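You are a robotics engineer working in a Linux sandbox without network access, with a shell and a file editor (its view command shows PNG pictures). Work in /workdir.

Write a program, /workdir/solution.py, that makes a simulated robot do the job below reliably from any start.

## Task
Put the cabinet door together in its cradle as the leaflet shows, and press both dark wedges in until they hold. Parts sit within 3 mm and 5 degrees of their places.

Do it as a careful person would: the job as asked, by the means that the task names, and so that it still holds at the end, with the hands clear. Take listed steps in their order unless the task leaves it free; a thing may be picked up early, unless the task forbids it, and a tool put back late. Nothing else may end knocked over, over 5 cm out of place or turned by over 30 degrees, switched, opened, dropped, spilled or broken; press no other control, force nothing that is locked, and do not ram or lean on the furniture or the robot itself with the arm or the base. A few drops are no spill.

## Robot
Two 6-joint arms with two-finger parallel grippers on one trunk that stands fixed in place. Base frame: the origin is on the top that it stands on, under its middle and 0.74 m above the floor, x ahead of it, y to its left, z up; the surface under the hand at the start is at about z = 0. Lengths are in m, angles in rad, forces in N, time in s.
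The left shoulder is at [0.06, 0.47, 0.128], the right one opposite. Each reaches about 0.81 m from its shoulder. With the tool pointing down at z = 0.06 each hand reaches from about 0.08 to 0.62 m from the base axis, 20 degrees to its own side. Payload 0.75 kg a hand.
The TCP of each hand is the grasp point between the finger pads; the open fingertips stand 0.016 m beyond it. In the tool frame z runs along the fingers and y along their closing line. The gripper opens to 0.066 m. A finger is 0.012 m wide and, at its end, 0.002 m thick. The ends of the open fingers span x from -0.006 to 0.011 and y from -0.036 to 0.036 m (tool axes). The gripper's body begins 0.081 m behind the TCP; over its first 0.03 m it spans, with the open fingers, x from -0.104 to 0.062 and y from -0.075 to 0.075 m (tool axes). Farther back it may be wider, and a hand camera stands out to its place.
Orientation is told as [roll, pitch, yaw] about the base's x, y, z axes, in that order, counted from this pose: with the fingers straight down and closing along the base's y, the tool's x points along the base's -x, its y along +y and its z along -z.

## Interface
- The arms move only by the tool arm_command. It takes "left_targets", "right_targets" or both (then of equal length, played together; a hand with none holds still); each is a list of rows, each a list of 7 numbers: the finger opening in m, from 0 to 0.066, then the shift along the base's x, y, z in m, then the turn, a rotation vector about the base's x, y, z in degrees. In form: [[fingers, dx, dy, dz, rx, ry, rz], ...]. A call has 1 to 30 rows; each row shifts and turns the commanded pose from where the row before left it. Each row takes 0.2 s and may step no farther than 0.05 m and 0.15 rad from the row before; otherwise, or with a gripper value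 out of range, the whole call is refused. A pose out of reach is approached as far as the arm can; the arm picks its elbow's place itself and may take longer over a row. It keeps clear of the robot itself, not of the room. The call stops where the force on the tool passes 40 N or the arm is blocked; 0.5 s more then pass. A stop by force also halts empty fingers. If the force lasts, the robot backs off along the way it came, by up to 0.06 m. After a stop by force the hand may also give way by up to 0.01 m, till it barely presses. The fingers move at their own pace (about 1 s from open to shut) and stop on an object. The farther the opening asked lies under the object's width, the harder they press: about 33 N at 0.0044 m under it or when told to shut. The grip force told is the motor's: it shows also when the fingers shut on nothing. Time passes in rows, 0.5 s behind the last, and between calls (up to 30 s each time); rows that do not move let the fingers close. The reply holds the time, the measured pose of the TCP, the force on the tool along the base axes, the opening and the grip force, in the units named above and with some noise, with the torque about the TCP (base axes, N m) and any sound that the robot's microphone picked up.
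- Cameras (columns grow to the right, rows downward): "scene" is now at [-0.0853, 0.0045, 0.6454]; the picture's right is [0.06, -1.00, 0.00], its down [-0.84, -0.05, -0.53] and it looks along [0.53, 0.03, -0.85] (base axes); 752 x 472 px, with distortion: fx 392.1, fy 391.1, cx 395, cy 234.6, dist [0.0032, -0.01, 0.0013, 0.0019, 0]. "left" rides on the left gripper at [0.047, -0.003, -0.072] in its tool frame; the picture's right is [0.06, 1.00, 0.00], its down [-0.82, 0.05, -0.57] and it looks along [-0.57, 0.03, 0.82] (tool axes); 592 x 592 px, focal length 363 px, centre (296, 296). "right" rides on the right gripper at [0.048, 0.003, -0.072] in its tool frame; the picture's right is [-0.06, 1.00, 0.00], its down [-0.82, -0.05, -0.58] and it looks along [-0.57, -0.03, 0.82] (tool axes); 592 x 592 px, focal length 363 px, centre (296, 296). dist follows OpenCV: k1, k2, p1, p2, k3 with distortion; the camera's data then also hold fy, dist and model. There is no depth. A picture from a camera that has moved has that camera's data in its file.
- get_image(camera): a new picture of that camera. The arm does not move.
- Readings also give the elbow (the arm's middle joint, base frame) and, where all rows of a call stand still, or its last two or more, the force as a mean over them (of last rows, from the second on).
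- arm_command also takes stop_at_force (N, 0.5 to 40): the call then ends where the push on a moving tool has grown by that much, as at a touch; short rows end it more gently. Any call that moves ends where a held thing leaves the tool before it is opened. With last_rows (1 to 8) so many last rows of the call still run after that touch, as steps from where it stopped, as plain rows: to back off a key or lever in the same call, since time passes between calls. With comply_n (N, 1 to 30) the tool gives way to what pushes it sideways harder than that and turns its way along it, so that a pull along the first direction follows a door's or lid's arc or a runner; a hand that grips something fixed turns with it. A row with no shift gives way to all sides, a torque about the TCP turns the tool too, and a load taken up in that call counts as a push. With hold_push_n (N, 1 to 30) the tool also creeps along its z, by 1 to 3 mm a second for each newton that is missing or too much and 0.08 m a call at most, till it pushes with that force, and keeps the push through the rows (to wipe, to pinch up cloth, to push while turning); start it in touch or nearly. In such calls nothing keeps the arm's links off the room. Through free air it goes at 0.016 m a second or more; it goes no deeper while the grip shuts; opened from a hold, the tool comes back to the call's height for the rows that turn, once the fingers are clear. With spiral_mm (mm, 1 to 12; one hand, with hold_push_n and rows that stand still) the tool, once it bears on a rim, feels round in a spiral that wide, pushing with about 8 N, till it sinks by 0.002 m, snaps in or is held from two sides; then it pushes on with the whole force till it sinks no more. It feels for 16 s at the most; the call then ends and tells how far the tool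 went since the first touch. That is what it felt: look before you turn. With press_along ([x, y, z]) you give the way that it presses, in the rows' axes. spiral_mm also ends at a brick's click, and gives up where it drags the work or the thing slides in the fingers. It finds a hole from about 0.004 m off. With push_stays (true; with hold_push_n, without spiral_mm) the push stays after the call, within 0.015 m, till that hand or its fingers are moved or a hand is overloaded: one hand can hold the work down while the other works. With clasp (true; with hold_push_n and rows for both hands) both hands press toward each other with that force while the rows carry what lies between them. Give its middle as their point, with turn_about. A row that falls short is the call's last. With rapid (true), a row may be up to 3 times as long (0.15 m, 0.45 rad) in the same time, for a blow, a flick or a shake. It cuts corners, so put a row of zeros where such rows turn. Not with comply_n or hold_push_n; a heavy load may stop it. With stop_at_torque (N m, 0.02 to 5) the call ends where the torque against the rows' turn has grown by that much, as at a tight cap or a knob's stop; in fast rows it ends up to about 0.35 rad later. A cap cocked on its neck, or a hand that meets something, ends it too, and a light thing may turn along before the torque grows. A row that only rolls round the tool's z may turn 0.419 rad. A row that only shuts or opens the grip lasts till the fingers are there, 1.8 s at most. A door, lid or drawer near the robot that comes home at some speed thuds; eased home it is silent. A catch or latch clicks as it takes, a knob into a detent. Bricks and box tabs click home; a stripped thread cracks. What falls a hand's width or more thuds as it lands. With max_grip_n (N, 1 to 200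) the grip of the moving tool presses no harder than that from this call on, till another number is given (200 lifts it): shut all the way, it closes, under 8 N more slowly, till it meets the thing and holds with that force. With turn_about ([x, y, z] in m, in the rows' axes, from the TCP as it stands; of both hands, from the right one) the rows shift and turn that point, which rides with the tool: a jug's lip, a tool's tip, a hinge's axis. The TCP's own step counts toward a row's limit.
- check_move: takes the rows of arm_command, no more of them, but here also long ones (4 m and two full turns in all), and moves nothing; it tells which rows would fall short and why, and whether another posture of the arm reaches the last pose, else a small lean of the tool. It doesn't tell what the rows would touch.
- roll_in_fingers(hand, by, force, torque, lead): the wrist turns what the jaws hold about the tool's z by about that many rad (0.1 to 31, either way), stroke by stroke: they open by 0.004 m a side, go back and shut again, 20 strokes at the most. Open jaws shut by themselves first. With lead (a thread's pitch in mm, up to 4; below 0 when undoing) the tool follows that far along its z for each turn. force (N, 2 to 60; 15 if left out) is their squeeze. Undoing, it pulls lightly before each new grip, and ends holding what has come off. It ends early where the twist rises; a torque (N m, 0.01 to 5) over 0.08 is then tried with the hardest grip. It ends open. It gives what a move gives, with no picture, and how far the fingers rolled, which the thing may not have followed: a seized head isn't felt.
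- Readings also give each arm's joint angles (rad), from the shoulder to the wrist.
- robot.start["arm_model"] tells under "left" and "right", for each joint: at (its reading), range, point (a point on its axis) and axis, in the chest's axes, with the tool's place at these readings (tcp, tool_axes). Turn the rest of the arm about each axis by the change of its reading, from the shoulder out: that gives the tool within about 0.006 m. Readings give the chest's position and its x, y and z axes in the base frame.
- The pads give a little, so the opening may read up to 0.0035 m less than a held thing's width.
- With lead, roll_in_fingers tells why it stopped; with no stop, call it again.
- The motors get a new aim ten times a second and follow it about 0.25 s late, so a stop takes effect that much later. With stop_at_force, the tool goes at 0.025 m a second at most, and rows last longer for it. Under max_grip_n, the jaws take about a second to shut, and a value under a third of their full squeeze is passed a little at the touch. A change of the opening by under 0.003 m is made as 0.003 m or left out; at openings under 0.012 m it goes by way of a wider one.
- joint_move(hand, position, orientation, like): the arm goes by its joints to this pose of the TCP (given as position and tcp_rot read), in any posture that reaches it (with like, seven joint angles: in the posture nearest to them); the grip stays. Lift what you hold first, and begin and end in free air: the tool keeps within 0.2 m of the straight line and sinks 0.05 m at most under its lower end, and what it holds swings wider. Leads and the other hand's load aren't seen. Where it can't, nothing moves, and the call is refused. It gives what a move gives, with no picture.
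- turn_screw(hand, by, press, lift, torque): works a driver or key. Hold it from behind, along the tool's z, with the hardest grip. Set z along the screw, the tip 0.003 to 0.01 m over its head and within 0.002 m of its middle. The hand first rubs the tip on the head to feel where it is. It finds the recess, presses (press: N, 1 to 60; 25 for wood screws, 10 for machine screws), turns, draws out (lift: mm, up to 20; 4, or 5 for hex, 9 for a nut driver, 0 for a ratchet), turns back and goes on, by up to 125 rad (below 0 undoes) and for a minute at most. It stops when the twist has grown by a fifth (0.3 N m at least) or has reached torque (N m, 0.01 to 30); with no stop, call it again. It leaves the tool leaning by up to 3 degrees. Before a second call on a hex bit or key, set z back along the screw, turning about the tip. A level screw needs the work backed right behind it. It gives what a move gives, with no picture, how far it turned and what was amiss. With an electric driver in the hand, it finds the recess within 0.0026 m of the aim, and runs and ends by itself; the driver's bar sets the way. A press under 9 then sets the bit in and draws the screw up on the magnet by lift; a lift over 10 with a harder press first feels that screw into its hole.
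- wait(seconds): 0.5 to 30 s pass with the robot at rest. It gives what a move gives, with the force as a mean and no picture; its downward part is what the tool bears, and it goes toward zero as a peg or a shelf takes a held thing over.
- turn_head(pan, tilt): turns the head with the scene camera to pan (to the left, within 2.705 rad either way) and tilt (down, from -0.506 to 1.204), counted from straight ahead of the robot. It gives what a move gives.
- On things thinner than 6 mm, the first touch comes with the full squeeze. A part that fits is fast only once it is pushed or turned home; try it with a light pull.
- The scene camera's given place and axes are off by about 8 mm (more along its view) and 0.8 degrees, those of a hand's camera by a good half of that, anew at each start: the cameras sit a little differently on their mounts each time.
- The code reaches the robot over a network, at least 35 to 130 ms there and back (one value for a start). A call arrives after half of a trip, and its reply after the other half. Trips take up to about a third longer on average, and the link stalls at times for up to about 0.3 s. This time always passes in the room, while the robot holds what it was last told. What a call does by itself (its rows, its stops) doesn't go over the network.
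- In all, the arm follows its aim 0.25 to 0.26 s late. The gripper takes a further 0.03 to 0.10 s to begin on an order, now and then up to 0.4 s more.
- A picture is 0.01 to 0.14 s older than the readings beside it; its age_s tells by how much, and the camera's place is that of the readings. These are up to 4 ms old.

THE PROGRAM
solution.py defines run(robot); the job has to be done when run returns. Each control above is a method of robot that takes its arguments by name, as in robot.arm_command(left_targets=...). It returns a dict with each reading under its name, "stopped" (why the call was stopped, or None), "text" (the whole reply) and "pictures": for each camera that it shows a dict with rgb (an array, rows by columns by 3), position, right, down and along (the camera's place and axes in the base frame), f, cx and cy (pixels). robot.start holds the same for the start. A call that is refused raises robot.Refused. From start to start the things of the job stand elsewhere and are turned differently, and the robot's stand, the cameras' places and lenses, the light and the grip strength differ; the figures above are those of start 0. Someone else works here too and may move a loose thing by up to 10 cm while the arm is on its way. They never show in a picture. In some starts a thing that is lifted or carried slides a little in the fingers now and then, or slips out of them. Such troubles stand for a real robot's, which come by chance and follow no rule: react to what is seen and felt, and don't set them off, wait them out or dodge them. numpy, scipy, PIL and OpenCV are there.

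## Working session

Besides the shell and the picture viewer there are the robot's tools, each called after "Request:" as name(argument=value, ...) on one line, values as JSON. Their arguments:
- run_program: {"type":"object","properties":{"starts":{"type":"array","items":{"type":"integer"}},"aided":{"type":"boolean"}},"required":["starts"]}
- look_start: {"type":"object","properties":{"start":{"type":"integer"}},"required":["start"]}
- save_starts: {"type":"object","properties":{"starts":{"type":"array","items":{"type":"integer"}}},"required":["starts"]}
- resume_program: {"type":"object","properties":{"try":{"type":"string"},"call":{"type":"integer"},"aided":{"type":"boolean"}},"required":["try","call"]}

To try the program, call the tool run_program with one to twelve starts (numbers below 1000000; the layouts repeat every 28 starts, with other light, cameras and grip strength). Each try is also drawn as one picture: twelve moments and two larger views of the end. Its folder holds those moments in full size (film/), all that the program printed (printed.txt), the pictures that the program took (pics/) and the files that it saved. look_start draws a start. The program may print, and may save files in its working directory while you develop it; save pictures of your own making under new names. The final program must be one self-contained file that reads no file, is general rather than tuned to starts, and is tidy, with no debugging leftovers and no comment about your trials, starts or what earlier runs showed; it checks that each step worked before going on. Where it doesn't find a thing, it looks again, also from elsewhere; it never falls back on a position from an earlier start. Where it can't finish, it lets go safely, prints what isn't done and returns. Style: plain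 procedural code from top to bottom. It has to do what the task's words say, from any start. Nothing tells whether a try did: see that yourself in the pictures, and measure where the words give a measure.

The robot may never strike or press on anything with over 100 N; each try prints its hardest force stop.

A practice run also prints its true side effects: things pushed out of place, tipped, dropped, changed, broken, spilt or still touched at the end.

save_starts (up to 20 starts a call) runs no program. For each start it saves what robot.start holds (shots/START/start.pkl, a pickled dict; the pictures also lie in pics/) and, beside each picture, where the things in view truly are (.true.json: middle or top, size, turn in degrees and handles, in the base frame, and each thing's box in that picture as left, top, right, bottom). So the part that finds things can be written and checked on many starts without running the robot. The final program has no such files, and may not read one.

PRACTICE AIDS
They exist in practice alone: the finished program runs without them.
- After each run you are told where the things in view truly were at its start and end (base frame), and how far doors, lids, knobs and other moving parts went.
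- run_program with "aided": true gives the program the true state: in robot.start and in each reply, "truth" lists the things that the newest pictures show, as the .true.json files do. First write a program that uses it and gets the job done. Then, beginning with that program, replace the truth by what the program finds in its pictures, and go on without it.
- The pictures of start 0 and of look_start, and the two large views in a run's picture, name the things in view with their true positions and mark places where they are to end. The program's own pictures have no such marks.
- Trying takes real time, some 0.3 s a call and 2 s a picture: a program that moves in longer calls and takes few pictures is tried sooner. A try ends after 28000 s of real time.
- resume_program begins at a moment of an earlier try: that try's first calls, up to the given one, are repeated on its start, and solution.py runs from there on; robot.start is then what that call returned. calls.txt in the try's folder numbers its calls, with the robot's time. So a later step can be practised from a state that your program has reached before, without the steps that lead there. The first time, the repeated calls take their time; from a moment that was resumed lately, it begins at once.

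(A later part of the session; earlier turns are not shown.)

```bash
cd /workdir; wc -l src/*; cat src/a_base.py src/b_kin.py
```

```text
    82 src/a_base.py
   107 src/b_kin.py
   164 src/c_shapes.py
   390 src/d_see.py
   186 src/e_plan.py
   364 src/f_move.py
   197 src/g_find.py
   474 src/h_carry.py
   334 src/i_job.py
  2298 total
"""Puts the cabinet door together in its cradle and presses the two wedges in.

The cradle and the racks are found first. Every later picture is fitted to
their edges, which calibrates both arms as the work goes on. Each part is then
found, picked up, measured in the hand, handed over where that gives a better
hold, steered into its place and checked there.

Poses are 4 x 4 matrices in the base frame. A part's own axes are x through
its thickness, y along the door and z upward, as it sits in the finished door.
"""
import itertools

import cv2
import numpy as np
from scipy.spatial import ConvexHull
from scipy.spatial.transform import Rotation

HANDS = ("left", "right")
OTHER = {"left": "right", "right": "left"}
OPEN = 0.066


# ---------------------------------------------------------------- poses

def rotation(vector):
    return cv2.Rodrigues(np.asarray(vector, float))[0]


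def pose(axes=np.eye(3), place=(0, 0, 0)):
    result = np.eye(4)
    result[:3, :3] = axes
    result[:3, 3] = place
    return result


def shift(x=0.0, y=0.0, z=0.0):
    return pose(place=(x, y, z))


def turn(x=0.0, y=0.0, z=0.0):
    return pose(rotation((x, y, z)))


def inverse(frame):
    return pose(frame[:3, :3].T, -frame[:3, :3].T @ frame[:3, 3])


def apply(frame, points):
    return np.asarray(points) @ frame[:3, :3].T + frame[:3, 3]


def nudged(frame, change):
    """The frame shifted by change[:3] and turned about its origin by change[3:]."""
    return pose(rotation(change[3:]) @ frame[:3, :3], frame[:3, 3] + change[:3])


def difference(goal, frame):
    """The change that nudges frame onto goal."""
    spin = Rotation.from_matrix(goal[:3, :3] @ frame[:3, :3].T).as_rotvec()
    return np.r_[goal[:3, 3] - frame[:3, 3], spin]


def length(vector):
    return float(np.linalg.norm(vector))


def unit(vector):
    return np.asarray(vector, float) / length(vector)


def spread_of(place, angle):
    """Covariance of a pose that is known to so many metres and radians."""
    return np.diag(np.r_[np.ones(3) * place, np.ones(3) * angle] ** 2)


def carried_to(origin, point):
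    """Maps a small change of a body, told at origin, to the same change told at point."""
    result = np.eye(6)
    result[:3, 3:] = np.cross(np.eye(3), point - origin).T
    return result


# ---------------------------------------------------------------- arms

SIDE = {"left": -1.0, "right": 1.0}
SHOULDER = {"left": np.array([0.06, 0.47, 0.128]), "right": np.array([0.06, -0.47, 0.128])}
UPPER_ARM = np.array([0.06, 0.0, 0.3])
FOREARM, WRIST = 0.3, 0.1997
JOINT_AXIS = (2, 1, 1, 2, 1, 2)
LOWEST = np.array([-2.95, -1.7, 0.42, -2.95, -1.75, -2.95])
HIGHEST = np.array([2.95, 1.15, 3.0, 2.95, 2.12, 2.95])
TOOL_DOWN = np.diag([-1.0, 1.0, -1.0])

# An arm's errors: its base (shift, turn), its six joint zeros, its camera's mount (shift, turn).
ERROR_SPREAD = np.r_[[0.010] * 3, [0.015] * 3, 0.01, 0.012, 0.012, 0.045, 0.035, 0.045,
                     [0.005] * 3, [0.008] * 3]
NO_ERRORS = np.zeros(18)


def about(axis, angles):
    """Rotations about one of the three axes, for an array of angles."""
    result = np.zeros(np.shape(angles) + (3, 3))
    i, j = (axis + 1) % 3, (axis + 2) % 3
    result[..., axis, axis] = 1
    result[..., i, i] = result[..., j, j] = np.cos(angles)
    result[..., j, i] = np.sin(angles)
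    result[..., i, j] = -np.sin(angles)
    return result


def links(hand, joints, errors):
    """Axes and origins of the six links; the last one has its origin at the TCP."""
    joints = np.asarray(joints) + errors[6:12]
    axes = rotation(errors[3:6])
    origin = SHOULDER[hand] + errors[:3] + np.zeros(joints.shape[:-1] + (3,))
    all_axes, origins = [], []
    for k, axis in enumerate(JOINT_AXIS):
        if k == 2:
            origin = origin + axes @ UPPER_ARM
        if k in (3, 5):
            origin = origin + axes[..., 2] * (FOREARM if k == 3 else WRIST)
        axes = axes @ about(axis, joints[..., k] * (SIDE[hand] if axis == 2 else 1))
        all_axes.append(axes)
        origins.append(origin)
    return all_axes, origins


def tool_pose(hand, joints, errors):
    axes, origins = links(hand, joints, errors)
    return pose(axes[5], origins[5])


def postures(hand, tools, errors):
    """Joint readings for an array of tool poses, with the wrist either way round; NaN if none."""
    base = rotation(errors[3:6])
    wrist = (tools[..., :3, 3] - WRIST * tools[..., :3, 2] - SHOULDER[hand] - errors[:3]) @ base
    upper, lean = length(UPPER_ARM), np.arctan2(UPPER_ARM[0], UPPER_ARM[2])
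    reach = np.linalg.norm(wrist, axis=-1)
    reach = np.where((reach < upper + FOREARM - 0.004) & (reach > 0.1), reach, np.nan)
    waist = np.arctan2(wrist[..., 1], wrist[..., 0])
    rise = (np.arctan2(np.hypot(wrist[..., 0], wrist[..., 1]), wrist[..., 2])
            - np.arccos((upper ** 2 + reach ** 2 - FOREARM ** 2) / (2 * upper * reach)))
    bend = np.arccos((reach ** 2 - upper ** 2 - FOREARM ** 2) / (2 * upper * FOREARM))
    rest = np.swapaxes(base @ about(2, waist) @ about(1, rise + bend), -1, -2) @ tools[..., :3, :3]
    result = []
    for way in (1, -1):
        joints = np.stack([
            SIDE[hand] * waist, rise - lean, bend + lean,
            SIDE[hand] * np.arctan2(way * rest[..., 1, 2], way * rest[..., 0, 2]),
            way * np.arccos(np.clip(rest[..., 2, 2], -1, 1)),
            SIDE[hand] * np.arctan2(way * rest[..., 2, 1], -way * rest[..., 2, 0])], -1) - errors[6:12]
        joints[~((joints > LOWEST) & (joints < HIGHEST)).all(-1)] = np.nan
        result.append(joints)
    return np.array(result)


def joint_slopes(hand, axes, origins, point):
    """How a frame at this point of the hand shifts and turns with each joint."""
    lines = np.array([axes[k][:, axis] * (SIDE[hand] if axis == 2 else 1) for k, axis in enumerate(JOINT_AXIS)])
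    return np.c_[np.cross(lines, point - np.array(origins)), lines].T


def camera_model(arm, joints):
    """The hand camera's pose at these readings, and how it changes with the arm's errors."""
    hand, errors = arm["hand"], arm["errors"]
    axes, origins = links(hand, joints, errors)
    camera = pose(axes[5], origins[5]) @ nudged(arm["mount"], errors[12:])
    slope = np.zeros((6, 18))
    slope[:, :6] = carried_to(origins[0], camera[:3, 3])
    slope[:, 6:12] = joint_slopes(hand, axes, origins, camera[:3, 3])
    slope[:3, 12:15] = slope[3:, 15:] = axes[5]
    return camera, slope


def calibrate(arm):
    """Fits the arm's errors to all the camera poses that its pictures have given."""
    for round_ in range(5):
        weight = np.diag(ERROR_SPREAD ** -2.0)
        pull = -weight @ arm["errors"]
        for joints, seen, trust in arm["sightings"]:
            camera, slope = camera_model(arm, joints)
            miss = difference(seen, camera)
            trust = trust / (1 + (miss @ trust @ miss / 60 if round_ > 1 else 0))
            weight += slope.T @ trust @ slope
            pull += slope.T @ trust @ miss
        arm["doubt"] = np.linalg.inv(weight)
        arm["errors"] = arm["errors"] + arm["doubt"] @ pull
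```

```bash
cd /workdir; cat src/c_shapes.py src/d_see.py
```

```text
# ---------------------------------------------------------------- shapes

UNKNOWN, TABLE, GREY, WOOD, RED, BROWN, WHITE, PAPER, ROBOT = range(9)
TABLE_AREA = np.array([[-0.12, -0.57], [0.74, 0.59]])

PITCH = 0.15            # from one mortise to the next
STILE_TOP = 0.057       # of the lower stile
RAIL_BODY, RAIL_END = 0.06, 0.104
RAIL_HEIGHT = STILE_TOP + RAIL_BODY
PANEL_HEIGHT = 0.116
UPPER_HEIGHT = RAIL_HEIGHT + RAIL_BODY + 0.0225
DOOR_TOP = UPPER_HEIGHT + 0.0225
WEDGE_END = 0.024
RAILS = ("rail", "end rail", "middle rail")


def on_table(points, margin=0.0):
    return ((points[:, :2] > TABLE_AREA[0] + margin) & (points[:, :2] < TABLE_AREA[1] - margin)).all(1)


def box(x0, x1, y0, y1, z0, z1):
    """Corners of a box given in millimetres."""
    return np.unique([[x, y, z] for x in (x0, x1) for y in (y0, y1) for z in (z0, z1)], axis=0) / 1000


def block(x, y, z0, z1):
    return box(-x, x, -y, y, z0, z1)


def slotted(x, y, z0, z1, slot, ends, floor=None):
    """A bar along y with slots through it, between pairs of ends, and perhaps a groove."""
    ends = [-y, *ends, y]
    return ([box(-x, -slot, -y, y, z0, z1), box(slot, x, -y, y, z0, z1)]
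            + [box(-slot, slot, a, b, *(floor or (z0, z1))) for a, b in zip(ends[::2], ends[1::2])])


def drum(radius, z0, z1, x=0.0):
    angles = (np.arange(8) + 0.5) * np.pi / 4
    return np.array([[x + radius * np.cos(a), radius * np.sin(a), z]
                     for a in angles for z in (z0, z1)]) / 1000


def solid_of(solids, material, dots=()):
    """What the ray caster needs of a union of convex solids."""
    planes = [np.unique(np.round(ConvexHull(solid).equations, 6) + 0.0, axis=0) for solid in solids]
    most = max(map(len, planes))
    corners = np.vstack(solids)
    return {"solids": solids, "material": material, "dots": np.reshape(dots, (-1, 3)) / 1000,
            "planes": np.array([np.vstack([p] + [p[:1]] * (most - len(p))) for p in planes]),
            "low": corners.min(0), "high": corners.max(0),
            "boxes": np.array([[solid.min(0), solid.max(0)] for solid in solids])}


def within(shape, points, margin=0.0):
    planes = shape["planes"]
    return ((np.einsum("sfk,pk->psf", planes[..., :3], points) + planes[..., 3]).max(2) < margin).any(1)


def shape_of(solids, material, dots=()):
    """A solid with points along its edges, for fitting, and over its skin, for finding."""
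    shape = solid_of(solids, material, dots)
    points, ways = [], []
    for solid, planes in zip(solids, shape["planes"]):
        planes = np.unique(planes, axis=0)
        on = np.abs(solid @ planes[:, :3].T + planes[:, 3]) < 3e-6
        for i, j in zip(*np.triu_indices(len(solid), 1)):
            span = length(solid[i] - solid[j])
            if (on[i] & on[j]).sum() >= 2 and span > 0.003:
                count = max(2, round(min(span, np.sqrt(span * 0.03)) / 0.002))
                steps = 0.0008 + (span - 0.0016) * (np.arange(count) + 0.5) / count
                way = (solid[i] - solid[j]) / span
                points.append(solid[j] + steps[:, None] * way)
                ways.append(np.tile(way, (count, 1)))
    points, ways = np.vstack(points), np.vstack(ways)
    across = np.cross(ways, [0.53, 0.31, 0.79])
    across /= np.linalg.norm(across, axis=1)[:, None]
    buried = sum(within(shape, points + 1e-4 * (np.cos(a) * across + np.sin(a) * np.cross(ways, across)))
                 for a in (np.arange(48) + 0.37) * np.pi / 24)
    true_edge = (np.abs(buried - 24) > 1.5) & (buried < 47)
    ring = np.array([[np.cos(a), np.sin(a), 0] for a in np.arange(10) * np.pi / 5])
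    shape["points"] = np.vstack([points[true_edge]] + [dot + 0.0038 * ring for dot in shape["dots"]])
    shape["ways"] = np.vstack([ways[true_edge]] + [np.cross([0, 0, 1], ring)] * len(shape["dots"]))
    rim = 0.004 + 0.1 * np.median(shape["high"] - shape["low"])
    cloud = np.random.default_rng(0).uniform(shape["low"] - rim, shape["high"] + rim, (12000, 3))
    shape["skin"] = cloud[within(shape, cloud) & ~within(shape, cloud, -0.004)][:120]
    shape["halo"] = cloud[within(shape, cloud, rim) & ~within(shape, cloud, 0.003)][:120]
    return shape


def rail_solids(core):
    """A rail whose wood between the two lips spans core; the rest is groove."""
    tenons = [np.vstack([block(3.75, 13.5, 60 * end, 101.2 * end), block(1.85, 11.6, 104 * end, 104 * end)])
              for end in (-1, 1)]
    lips = [box(4 * face, 10 * face, -22.5, 22.5, -60, 60) for face in (-1, 1)]
    return lips + [box(-4, 4, *core, -60, 60)] + tenons


def make_shapes():
    mortises = [middle + side for middle in (-150, 0, 150) for side in (-13.75, 13.75)]
    cradle = [box(-36, -10, -220, 220, 0, 36), box(10, 36, -220, 220, 0, 36), block(10, 200, 0, 12),
              box(-10, 10, 200, 220, 0, 36), box(-10, 10, -220, -200, 0, 36)]
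    rail_rack = slotted(25, 105, 0, 46.4, 4.1, [m + s for m in (-75, 0, 75) for s in (-14, 14)])
    panel_rack = slotted(75, 55, 0, 49, 61, [-40.3, -23.7, 23.7, 40.3])
    panel = [np.vstack([block(3.4, 56.5, -64, 64), block(0.6, 60.5, -68, 68)]),
             np.vstack([block(3.4, 49.2, -56.7, 56.7), block(8, 32.5, -40, 40)])]
    leaflet = np.vstack([block(96, 210, 0, 0), box(60, 66, -210, 210, 265, 265)])
    return {
        "cradle": shape_of(cradle, GREY, [(x, y, 36) for x in (-24, 24) for y in (-190, 0, 190)]),
        "lower stile": shape_of(slotted(10, 200, 12, 57, 4, mortises, (12, 48)), WOOD),
        "rail rack": shape_of([solid[:, [1, 0, 2]] for solid in rail_rack], WOOD),
        "panel rack": shape_of([solid[:, [1, 0, 2]] for solid in panel_rack], WOOD),
        "wedge block": shape_of([block(17, 45, 0, 21)], WOOD),
        "leaflet": shape_of([leaflet], PAPER),
        "racks": shape_of([block(10, 200, 36, 57), box(-85, 125, 275, 325, 0, 46),
                           box(-5, 105, -405, -255, 0, 49), box(-82, -48, -355, -265, 0, 21)], WOOD),
        "rail": shape_of(rail_solids((-22.5, 22.5)), WOOD),
        "end rail": shape_of(rail_solids((-22.5, 13.5)), WOOD),
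        "middle rail": shape_of(rail_solids((-13.5, 13.5)), WOOD),
        "panel": shape_of(panel, RED),
        "upper stile": shape_of(slotted(10, 200, -22.5, 22.5, 4, [-174.3, *mortises[1:5], 174.3],
                                        (-13.5, 22.5)), WOOD),
        "wedge": shape_of([np.vstack([block(3.7, 6, 24, 24), block(3.7, 3, -24, -24)])], BROWN),
        "finger": solid_of([np.vstack([box(2, 8, -0.5, 3, 17, 17), box(-26, 28, 4, 25, -46, -53),
                                       box(-21, 22, 4, 26, -76, -76)])], ROBOT),
        "gripper": solid_of([box(-22, 23, -76, 76, -101, -74), box(-39, 23, -20, 20, -136, -74),
                             box(39, 63, -11, 11, -93, -72), box(-130, -39, -24, 28, -140, -92)], ROBOT),
        "wrist": solid_of([block(26, 28, -25, 66)], ROBOT),
        "forearm": solid_of([block(30, 45, -35, 90), block(20, 22, 90, 190), block(27, 35, 190, 320)], ROBOT),
        "upper arm": solid_of([block(32, 55, -35, 70), block(20, 22, 70, 310),
                               box(-20, 90, -45, 45, 268, 332)], ROBOT),
        "arm base": solid_of([drum(112, 0, 12), drum(62, 0, 150), box(-230, 0, -60, 60, 0, 70)], ROBOT),
        "pole": solid_of([drum(50, 0, 45), block(35, 30, 45, 130),
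                          np.vstack([block(22, 20, 130, 130), box(-170, -120, -20, 20, 420, 420)])], ROBOT),
        "head": solid_of([box(-200, -40, -80, 80, 440, 720)], ROBOT),
    }


SHAPES = make_shapes()

# Where the racks stand beside the cradle, and where they hold the panels and wedges.
JIG = {"cradle": (0, 0), "lower stile": (0, 0), "rail rack": (0.02, 0.30),
       "panel rack": (0.05, -0.33), "wedge block": (-0.065, -0.31)}
STOCK = {"panel 1": ("panel rack", (-0.031, 0, 0.074)), "panel 2": ("panel rack", (0.033, 0, 0.074)),
         "wedge 1": ("wedge block", (0, 0.022, 0.028)), "wedge 2": ("wedge block", (0, -0.022, 0.028))}
POLE = [(SHAPES["pole"], pose())]


def base_of(arm):
    return SHAPES["arm base"], shift(*SHOULDER[arm["hand"]][:2] + arm["errors"][:2])


def hand_bodies(tool, opening):
    finger = shift(y=opening / 2)
    return [(SHAPES["finger"], tool @ finger), (SHAPES["finger"], tool @ np.diag([1, -1, 1, 1]) @ finger),
            (SHAPES["gripper"], tool)]


def arm_bodies(arm, joints=None):
    """The arm, as it stands now or in the given posture, as shapes with their poses."""
    axes, origins = links(arm["hand"], arm["joints"] if joints is None else joints, arm["errors"])
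    limbs = [(SHAPES[name], pose(axes[k], origins[k])) for name, k in (("wrist", 4), ("forearm", 2), ("upper arm", 1))]
    return hand_bodies(pose(axes[5], origins[5]), arm["width"]) + limbs + [base_of(arm)]


# ---------------------------------------------------------------- pictures

def cast(bodies, eye, rays):
    """Depth, material, surface normal and body number of what each ray meets first."""
    depth = np.where(rays[:, 2] < -1e-6, -eye[2] / np.minimum(rays[:, 2], -1e-6), 9.0)
    material = np.where((depth < 5) & on_table(eye + rays * depth[:, None]), TABLE, UNKNOWN)
    normal = np.tile([0.0, 0.0, 1.0], (len(rays), 1))
    owner = np.full(len(rays), -1)
    for number, (shape, frame) in enumerate(bodies):
        start, ways = (eye - frame[:3, 3]) @ frame[:3, :3], rays @ frame[:3, :3] + 1e-12
        one, two = (shape["low"] - start) / ways, (shape["high"] - start) / ways
        near, far = np.minimum(one, two).max(1), np.maximum(one, two).min(1)
        met = np.nonzero((near <= far) & (far > 0) & (near < depth))[0]
        if not len(met):
            continue
        planes = shape["planes"]
        slope = (ways[met] @ planes[..., :3].reshape(-1, 3).T).reshape(len(met), *planes.shape[:2])
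        slope[np.abs(slope) < 1e-12] = 1e-12
        cuts = -(planes[..., :3] @ start + planes[..., 3]) / slope
        entries = np.where(slope < 0, cuts, -9)
        face, entry = entries.argmax(2), entries.max(2)
        entry[(entry > np.where(slope > 0, cuts, 9).min(2)) | (entry <= 0)] = 99
        solid = entry.argmin(1)
        rows = np.nonzero(entry.min(1) < depth[met])[0]
        met, solid = met[rows], solid[rows]
        depth[met], material[met], owner[met] = entry[rows, solid], shape["material"], number
        normal[met] = planes[solid, face[rows, solid], :3] @ frame[:3, :3].T
        for dot in shape["dots"]:
            material[met[np.linalg.norm(start + ways[met] * depth[met, None] - dot, axis=1) < 0.0038]] = WHITE
    return depth, material, normal, owner


def view_of(picture):
    """A picture without lens distortion, with its camera's told pose."""
    rgb, focus = picture["rgb"], picture["f"]
    centre = np.array([picture["cx"], picture["cy"]]) - 0.5
    if picture.get("dist") is not None:
        lens = np.array([[focus, 0, centre[0]], [0, picture.get("fy", focus), centre[1]], [0, 0, 1]])
        ideal = np.array([[focus, 0, centre[0]], [0, focus, centre[1]], [0, 0, 1]])
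        maps = cv2.initUndistortRectifyMap(lens, np.array(picture["dist"], float), None, ideal,
                                           rgb.shape[1::-1], cv2.CV_32FC1)
        rgb = cv2.remap(rgb, *maps, cv2.INTER_CUBIC, borderMode=cv2.BORDER_REPLICATE)
    u, _, v = np.linalg.svd(np.array([picture["right"], picture["down"], picture["along"]]).T)
    return {"image": cv2.GaussianBlur(rgb.astype(np.float32), (0, 0), 0.6), "focus": focus, "centre": centre,
            "size": np.array(rgb.shape[1::-1]), "pose": pose(u @ v, picture["position"]), "robot": []}


def project(view, points):
    seen = (points - view["pose"][:3, 3]) @ view["pose"][:3, :3]
    return seen[..., :2] / np.maximum(seen[..., 2:], 1e-4) * view["focus"] + view["centre"], seen[..., 2]


def rays_of(view, pixels):
    return np.c_[(pixels - view["centre"]) / view["focus"], np.ones(len(pixels))] @ view["pose"][:3, :3].T


def look_through(view, bodies, pixels):
    return cast(bodies + view["robot"], view["pose"][:3, 3], rays_of(view, pixels))


def in_frame(view, pixels, depth):
    return (depth > 0.02) & ((pixels > 3) & (pixels < view["size"] - 4)).all(-1)


def colours_at(view, pixels):
    column, row = np.clip(np.round(pixels).astype(int), 0, view["size"] - 1).T
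    return view["image"][row, column]


def table_colour(view, bodies):
    """Logarithm of the bare table's colour in this view, or None if too little of it shows."""
    pixels = np.mgrid[8:view["size"][0]:16, 8:view["size"][1]:16].reshape(2, -1).T.astype(float)
    colours = np.log(colours_at(view, pixels[look_through(view, bodies, pixels)[1] == TABLE]) + 4)
    if len(colours) < 80:
        return None
    warmth, light = colours[:, 0] - colours[:, 2], colours.mean(1)
    alike = (np.abs(warmth - warmth[:, None]) < 0.07) & (np.abs(light - light[:, None]) < 0.15)
    return np.median(colours[alike[alike.sum(1).argmax()]], 0)


# Per material: least and most warmth and redness against the table's colour, and its brightness.
LOOKS = np.array([[-9, 9, -9, 9, 0.5], [-0.3, 0.11, -9, 9, 0.62], [0.06, 0.36, -9, 9, 0.42],
                  [0.37, 9, -9, 0.145, 0.85], [0.6, 9, 0.17, 9, 0.55], [0.45, 9, 0.125, 0.23, 0.3],
                  [0.05, 0.45, -9, 9, 1.1], [0.07, 0.36, -9, 9, 1.1], [-9, 9, -9, 9, 0.15]])


def off_colour(view, colours, material):
    """How far these colours lie outside the material's range; not above zero if within it."""
    tint = np.log(colours + 4) - view["table"]
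    warmth = tint[..., 0] - tint[..., 2]
    redness = tint[..., 0] - tint[..., 1] - 0.33 * warmth
    looks = np.moveaxis(LOOKS[material], -1, 0)
    glare = np.where(colours[..., 0] > 247, 0.3, 0.0)
    return np.maximum(np.maximum(looks[0] - warmth - glare, warmth - looks[1]),
                      np.maximum(looks[2] - redness - glare, redness - looks[3]))


# ---------------------------------------------------------------- fitting edges

def edge_samples(view, bodies, numbers, gap):
    """Points about gap pixels apart on those edges of the numbered bodies that should show."""
    points = np.vstack([apply(bodies[n][1], bodies[n][0]["points"]) for n in numbers])
    ways = np.vstack([bodies[n][0]["ways"] @ bodies[n][1][:3, :3].T for n in numbers])
    pixels, depth = project(view, points)
    along = (project(view, points + 1e-4 * ways)[0] - pixels) / 1e-4
    scale = np.linalg.norm(along, axis=1)
    kept = np.nonzero(in_frame(view, pixels, depth) & (scale * depth > 0.15 * view["focus"])
                      & (np.arange(len(points)) * 0.618034 % 1 < scale * 0.002 / gap))[0]
    kept = kept[look_through(view, bodies, pixels[kept])[0] > depth[kept] - 4e-4]
    across = along[kept, ::-1] * [1, -1] / scale[kept, None]
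    far, sides, normal, _ = look_through(view, bodies, np.vstack([pixels[kept] - 1.3 * across,
                                                                  pixels[kept] + 1.3 * across]))
    far, sides, normal = far.reshape(2, -1), sides.reshape(2, -1), normal.reshape(2, -1, 3)
    light = np.log(LOOKS[sides, 4] * (0.62 + 0.38 * np.maximum(normal[..., 2], -0.5)))
< truncated lines 279-281 >
...OBOT) & (far < depth[kept] + 0.003)).any(0)
    step = np.where((sides != UNKNOWN).all(0), light[1] - light[0], 0)
    return {"points": points[kept][shows], "pixels": pixels[kept][shows], "depth": depth[kept][shows],
            "across": across[shows], "sides": sides[:, shows], "step": step[shows]}


def edge_slopes(view, samples, centre):
    """Pixels that each sample moves across its edge as the body is nudged about centre."""
    ray = (samples["pixels"] - view["centre"]) / view["focus"]
    pull = np.c_[samples["across"], -(samples["across"] * ray).sum(1)] * view["focus"] / samples["depth"][:, None]
    pull = pull @ view["pose"][:3, :3].T
    return np.c_[pull, np.cross(samples["points"] - centre, pull)]


def edges_near(view, samples, reach):
    """Offsets and worths of the likeliest picture edges within reach pixels of each sample."""
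    steps = np.arange(-2 * reach - 5, 2 * reach + 6) * 0.5
    line = samples["pixels"][:, None] + steps[:, None] * samples["across"][:, None]
    colours = 0
    for aside in (-1.5, 0, 1.5):
        spots = (line + aside * (samples["across"][:, ::-1] * [-1, 1])[:, None]).astype(np.float32)
        colours = colours + cv2.remap(view["image"], spots[..., 0], spots[..., 1], cv2.INTER_LINEAR,
                                      borderMode=cv2.BORDER_REPLICATE) / 3
    light = colours.mean(2)
    change = colours[:, 6:-2] - colours[:, 2:-6]
    contrast = np.sqrt((change ** 2).mean(2))
    strength = contrast / (np.maximum(light[:, :-8], light[:, 8:]) * 0.7 + 45)
    worth = strength / (strength + 0.08) * np.clip(strength / 0.04 - 0.5, 0, 1)
    for side, part in zip(samples["sides"], (np.s_[:, :-8], np.s_[:, 8:])):
        wrong = off_colour(view, colours[part], side[:, None]) - 2 / (light[part] + 3)
        worth *= np.clip(1 - wrong / 0.15, 0.05, 1)
    shaded = (samples["sides"][0] == samples["sides"][1]) | (samples["sides"] == WHITE).any(0)
    reverse = (np.abs(samples["step"]) > 0.25)[:, None] & (change.mean(2) * samples["step"][:, None] < 0)
    worth *= np.where(reverse, np.where(shaded, 0.3, 0.7)[:, None], 1)
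    before, here, after = contrast[:, :-2], contrast[:, 1:-1], contrast[:, 2:]
    worth = worth[:, 1:-1] * ((here >= before) & (here > after))
    offsets = steps[5:-5] + 0.25 * np.clip((before - after) / np.minimum(before - 2 * here + after, -1e-6), -1, 1)
    best = np.argsort(-worth, axis=1)[:, :3 + reach // 10]
    return np.take_along_axis(offsets, best, 1), np.take_along_axis(worth, best, 1)


def best_change(slopes, offsets, worth, root, reach, rng):
    """Anneals toward the change, among those that root allows, that puts most samples on edges."""
    moves = (slopes @ root).astype(np.float32)
    steps = np.arange(-2 * reach, 2 * reach + 1, dtype=np.float32) * 0.5
    gaps = (steps[None, None] - offsets.T[..., None].astype(np.float32)) ** 2
    rows = np.arange(len(moves)) * len(steps)
    tries = np.vstack([np.zeros(6), rng.normal(size=(1500, 6)) * rng.uniform(0.5, 1.3, (1500, 1))])
    stiffness = moves.T @ moves / len(moves)
    width = max(np.sqrt(np.trace(stiffness)) / 3, 1.0)
    while True:
        table = (np.exp(gaps * np.float32(-0.5 / width ** 2)) * worth.T[..., None]).max(0).ravel()
        scatter = np.linalg.cholesky(np.linalg.inv(stiffness / (0.6 * width) ** 2 + 4 * np.eye(6)))
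        for _ in range(2):
            cells = np.clip((tries.astype(np.float32) @ moves.T * 2 + 2 * reach + 0.5).astype(int), 0, 4 * reach)
            best = tries[np.argsort(0.002 * (tries ** 2).sum(1) - table[cells + rows].mean(1))[:40]]
            tries = np.vstack([best, np.repeat(best, 12, 0)
                               + rng.normal(size=(480, 6)) @ scatter.T * rng.uniform(0.2, 1, (480, 1))])
        if width <= 1:
            return root @ best[0]
        width = max(width * 0.65, 1.0)


def align(gather, start, doubt, rng):
    """Fits a pose to picture edges. gather(pose, gap) lists (view, samples, slopes) for that pose.

    Gives the pose, the weight of what was seen, and the share of the outline that was found.
    """
    frame, root, prior = start, np.linalg.cholesky(doubt), np.linalg.inv(doubt)
    unseen = {"pose": start, "weight": np.zeros((6, 6)), "support": 0.0, "worth": 0.0, "count": 0}
    for share, width in ((1, 0), (0.35, 0), (0, 2.5), (0, 1.4), (0, 1)):
        seen = [item for item in gather(frame, 8 if share else 3) if len(item[2])]
        if sum(len(item[2]) for item in seen) < 8:
            return unseen
        slopes = np.vstack([item[2] for item in seen])
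        blur = np.sqrt(((slopes @ root * share) ** 2).sum(1).mean())
        if share and blur < 1.2:
            continue
        reach = int(min(90, 3 * blur + 5))
        offsets, worth = map(np.vstack, zip(*(edges_near(view, samples, reach) for view, samples, _ in seen)))
        if share:
            frame = nudged(frame, best_change(slopes, offsets, worth, root * share, reach, rng))
            continue
        nearest = (worth * np.exp(-0.5 * (offsets / width) ** 2)).argmax(1)[:, None]
        offsets, worth = np.take_along_axis(offsets, nearest, 1)[:, 0], np.take_along_axis(worth, nearest, 1)[:, 0]
        change = np.zeros(6)
        for _ in range(4):
            trust = worth / (1 + ((offsets - slopes @ change) / (0.5 * width)) ** 2) ** 2
            weight = slopes.T @ (slopes * trust[:, None])
            change = np.linalg.solve(weight + prior, slopes.T @ (trust * offsets) - prior @ difference(frame, start))
        frame = nudged(frame, change)
    worth = worth * (np.abs(offsets - slopes @ change) < 1.2)
    sides = np.hstack([item[1]["sides"] for item in seen])
    outline = (sides[0] != sides[1]) & (sides != UNKNOWN).all(0)
    return {"pose": frame, "weight": weight, "worth": float(worth.mean()), "count": int(outline.sum()),
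            "support": float((worth[outline] > 0.2).sum() / (outline.sum() + 3))}


def fit_camera(view, fixed, others, start, doubt, rng):
    """Fits the view's pose to the fixed bodies."""
    def gather(frame, gap):
        moved = {**view, "pose": frame}
        samples = edge_samples(moved, fixed + others, range(len(fixed)), gap)
        return [(moved, samples, -edge_slopes(moved, samples, frame[:3, 3]))]
    return align(gather, start, doubt, rng)


def fit_body(views, shape, others, start, doubt, rng):
    """Fits one body's pose to several views."""
    def gather(frame, gap):
        each = [edge_samples(view, [(shape, frame)] + others, [0], gap) for view in views]
        return [(view, samples, edge_slopes(view, samples, frame[:3, 3])) for view, samples in zip(views, each)]
    return align(gather, start, doubt, rng)


def sharpness(view, body, others):
    """The weight with which this view would fix the body's pose, going by the edges that should show."""
    samples = edge_samples(view, [body] + others, [0], 3)
    slopes, sides = edge_slopes(view, samples, body[1][:3, 3]), samples["sides"]
    worth = np.where(sides[0] == sides[1], np.clip(np.abs(samples["step"]), 0.03, 0.4), 0.7)
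    return slopes.T @ (slopes * np.where((sides == UNKNOWN).any(0), 0.15, worth)[:, None])


def showing(view, points, others):
    """Which of the points lie in the picture and are not hidden."""
    pixels, depth = project(view, points)
    shown = in_frame(view, pixels, depth)
    shown[shown] = look_through(view, others, pixels[shown])[0] > depth[shown] - 0.002
    return shown


def clearest(views, body, others, count):
    """The views that show the body best, from directions that differ."""
    ways = np.array([view["pose"][:3, 3] - body[1][:3, 3] for view in views])
    far = np.linalg.norm(ways, axis=1)
    points = apply(body[1], body[0]["skin"][:40])
    worth = np.array([showing(view, points, others).mean() for view in views]) ** 2 / far ** 0.5
    ways = ways / far[:, None]
    chosen = []
    while len(chosen) < count and worth.max() > 0:
        chosen.append(views[worth.argmax()])
        worth = worth * np.minimum(np.linalg.norm(ways - ways[worth.argmax()], axis=1) / 0.6, 1)
    return chosen


# ---------------------------------------------------------------- finding loose things

def silhouette(view, bodies):
    mask = np.zeros(view["size"][::-1], np.uint8)
    for shape, frame in bodies:
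        for solid in shape["solids"]:
            pixels, depth = project(view, apply(frame, solid))
            if depth.max() > 0.01 and depth.min() > -0.01:
                corners = cv2.convexHull(np.clip(pixels, -20000, 20000).round().astype(np.int32))
                cv2.fillConvexPoly(mask, corners, 1)
    return cv2.dilate(mask, np.ones((3, 3), np.uint8)) > 0


def evidence(view, material, known):
    """Per pixel: 1 for the material where nothing known explains it, -2 where it can't be, else about 0."""
    image = view["image"]
    bare = off_colour(view, image, TABLE) <= 0
    match = off_colour(view, image, material) <= 0
    if material in (GREY, PAPER):
        match &= (np.log(image + 4).mean(2) > view["table"].mean() + 0.1) == (material == PAPER)
    coarse = np.mgrid[2:view["size"][0]:4, 2:view["size"][1]:4].T
    ground = cast([], view["pose"][:3, 3], rays_of(view, coarse.reshape(-1, 2)))[1].reshape(coarse.shape[:2])
    ground = cv2.resize(ground, tuple(view["size"].tolist()), interpolation=cv2.INTER_NEAREST) == TABLE
    alike = (RED, BROWN, PAPER) if material in (RED, BROWN) else (material, PAPER)
    same = [body for body in known if body[0]["material"] in alike]
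    result = np.where(bare, -2.0, 0.3 if material in (GREY, PAPER) else -0.5).astype(np.float32)
    result[silhouette(view, known)] = 0
    result[match] = ((ground | (material == PAPER)) & ~silhouette(view, same))[match]
    result[silhouette(view, view["robot"])] = 0
    result[[0, -1]] = result[:, [0, -1]] = 0
    return result


def votes(views, maps, points):
    """Each view's evidence for these points."""
    result = []
    for view, found in zip(views, maps):
        seen = (points - view["pose"][:3, 3].astype(np.float32)) @ view["pose"][:3, :3].astype(np.float32)
        pixels = seen[..., :2] * (view["focus"] / np.maximum(seen[..., 2:], 1e-3)) + (view["centre"] + 0.5)
        pixels = np.clip(pixels, 0, view["size"] - 1).astype(np.int32)
        result.append(found[pixels[..., 1], pixels[..., 0]])
    return np.array(result)


def agreement(ballots):
    return ballots.sum(0) / ((ballots != 0).sum(0) + 0.15 * len(ballots))


def likely_poses(views, shape, known, upright, count, rng):
    """Different poses in which the shape fills the unexplained patches of its colour."""
    maps = [evidence(view, shape["material"], known) for view in views]
    seeds = []
    for view, found in zip(views, maps):
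        pixels = np.argwhere(found == 1)[:, ::-1]
        rays = rays_of(view, pixels[rng.permutation(len(pixels))[:2000]])
        rays = rays[rays[:, 2] < -0.1]
        heights = rng.uniform(0.003, 0.03, len(rays)) * rng.choice([1, 1, 1, 3, 8], len(rays))
        seeds.append(view["pose"][:3, 3] + rays * ((heights - view["pose"][2, 3]) / rays[:, 2])[:, None])
    seeds = np.vstack(seeds).astype(np.float32)
    seeds = seeds[on_table(seeds)]
    seeds = seeds[agreement(votes(views, maps, seeds)) > 0.5]
    if not len(seeds):
        return []
    size = shape["high"] - shape["low"]
    corners = np.vstack(shape["solids"])
    rests = [np.eye(3)] if upright else [rotation((0, np.pi / 2, 0)), rotation((np.pi / 2, 0, 0)), np.eye(3)]
    rests = np.array([rest for rest in rests if upright or np.abs(rest[2] @ size) < 0.15])
    total = 4000
    leans = (rng.random((total, 1)) < 0.4) & (not upright)
    axes = (Rotation.from_rotvec(rng.normal(size=(total, 3)) * [0.2, 0.2, 0] * leans).as_matrix()
            @ about(2, rng.uniform(-1, 1, total) * (1.2 if upright else np.pi)) @ rests[rng.integers(len(rests), size=total)])
    places = seeds[rng.integers(len(seeds), size=total)] - np.einsum(
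        "nij,nj->ni", axes, shape["skin"][rng.integers(len(shape["skin"]), size=total)] * 0.6)
    places[:, 2] *= (rng.random(total) < 0.4) & (not upright)
    family = np.arange(total)
    rounds = 16
    for step, keep, samples in zip(np.geomspace(1, 0.08, rounds), np.geomspace(100, 16, rounds).astype(int),
                                   np.geomspace(30, 120, rounds).astype(int)):
        places[:, 2] = np.maximum(places[:, 2], -(axes[:, 2] @ corners.T).min(1))
        points = np.vstack([shape["skin"][:samples], shape["halo"][:samples]])
        ballots = votes(views, maps, (points @ np.swapaxes(axes, 1, 2) + places[:, None]).astype(np.float32))
        score = agreement(ballots[..., :samples]).mean(1) + 0.4 * (ballots[..., samples:].min(0) < 0).mean(1)
        score -= ~on_table(places)
        order = np.argsort(-score)
        chosen = []
        for index in order[np.sort(np.unique(family[order], return_index=True)[1])]:
            alike = np.abs(np.einsum("nij,ij->nj", axes[chosen], axes[index])).min(1, initial=1) > 0.96
            if not (alike & (np.linalg.norm(places[chosen] - places[index], axis=1) < 0.1 * size.max())).any():
                chosen.append(index)
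            if len(chosen) == keep:
                break
        best = [(pose(axes[index], places[index]), score[index]) for index in chosen[:count]]
        family = np.repeat(np.arange(len(chosen)), 20)
        axes, places = axes[chosen][family], places[chosen][family]
        change = rng.normal(size=(len(family), 6)) * step * (rng.random((len(family), 6)) < 0.45)
        change[::20] = 0
        slide = np.einsum("nij,nj->ni", axes, change[:, :3] * (0.15 * size + 0.008))
        spin = np.einsum("nij,nj->ni", axes, change[:, 3:] * 0.03 / (np.sqrt(size @ size - size ** 2) + 0.04))
        level = (rng.random(len(family)) < 0.4) | upright
        slide[level, 2] = spin[level, :2] = 0
        axes, places = Rotation.from_rotvec(spin).as_matrix() @ axes, places + slide
    return best


def own_spread(frame, place, angle):
    """Like spread_of, with the doubts given along the frame's own axes."""
    axes = np.kron(np.eye(2), frame[:3, :3])
    return axes @ spread_of(place, angle) @ axes.T


def find(views, shape, known, rng, upright=False):
    """The best fit of the shape to the things in these views that are not yet known, or None."""
    size = shape["high"] - shape["low"]
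    lever = np.sqrt(size @ size - size ** 2)
    best = None
    for frame, score in likely_poses(views, shape, known, upright, 6, rng):
        chosen = clearest(views, (shape, frame), known, 4)
        if score < 0.2 or (best and score < best["score"] - 0.15) or not chosen:
            break
        for share in (1, 0.5):
            doubt = own_spread(frame, share * (0.004 + 0.03 * size), share * 0.012 / (lever + 0.02))
            found = fit_body(chosen, shape, known, frame, doubt, rng)
            frame = found["pose"]
        found.update(score=score, merit=found["support"] + found["worth"] + score)
        if not best or found["merit"] > best["merit"]:
            best = found
    return best
```

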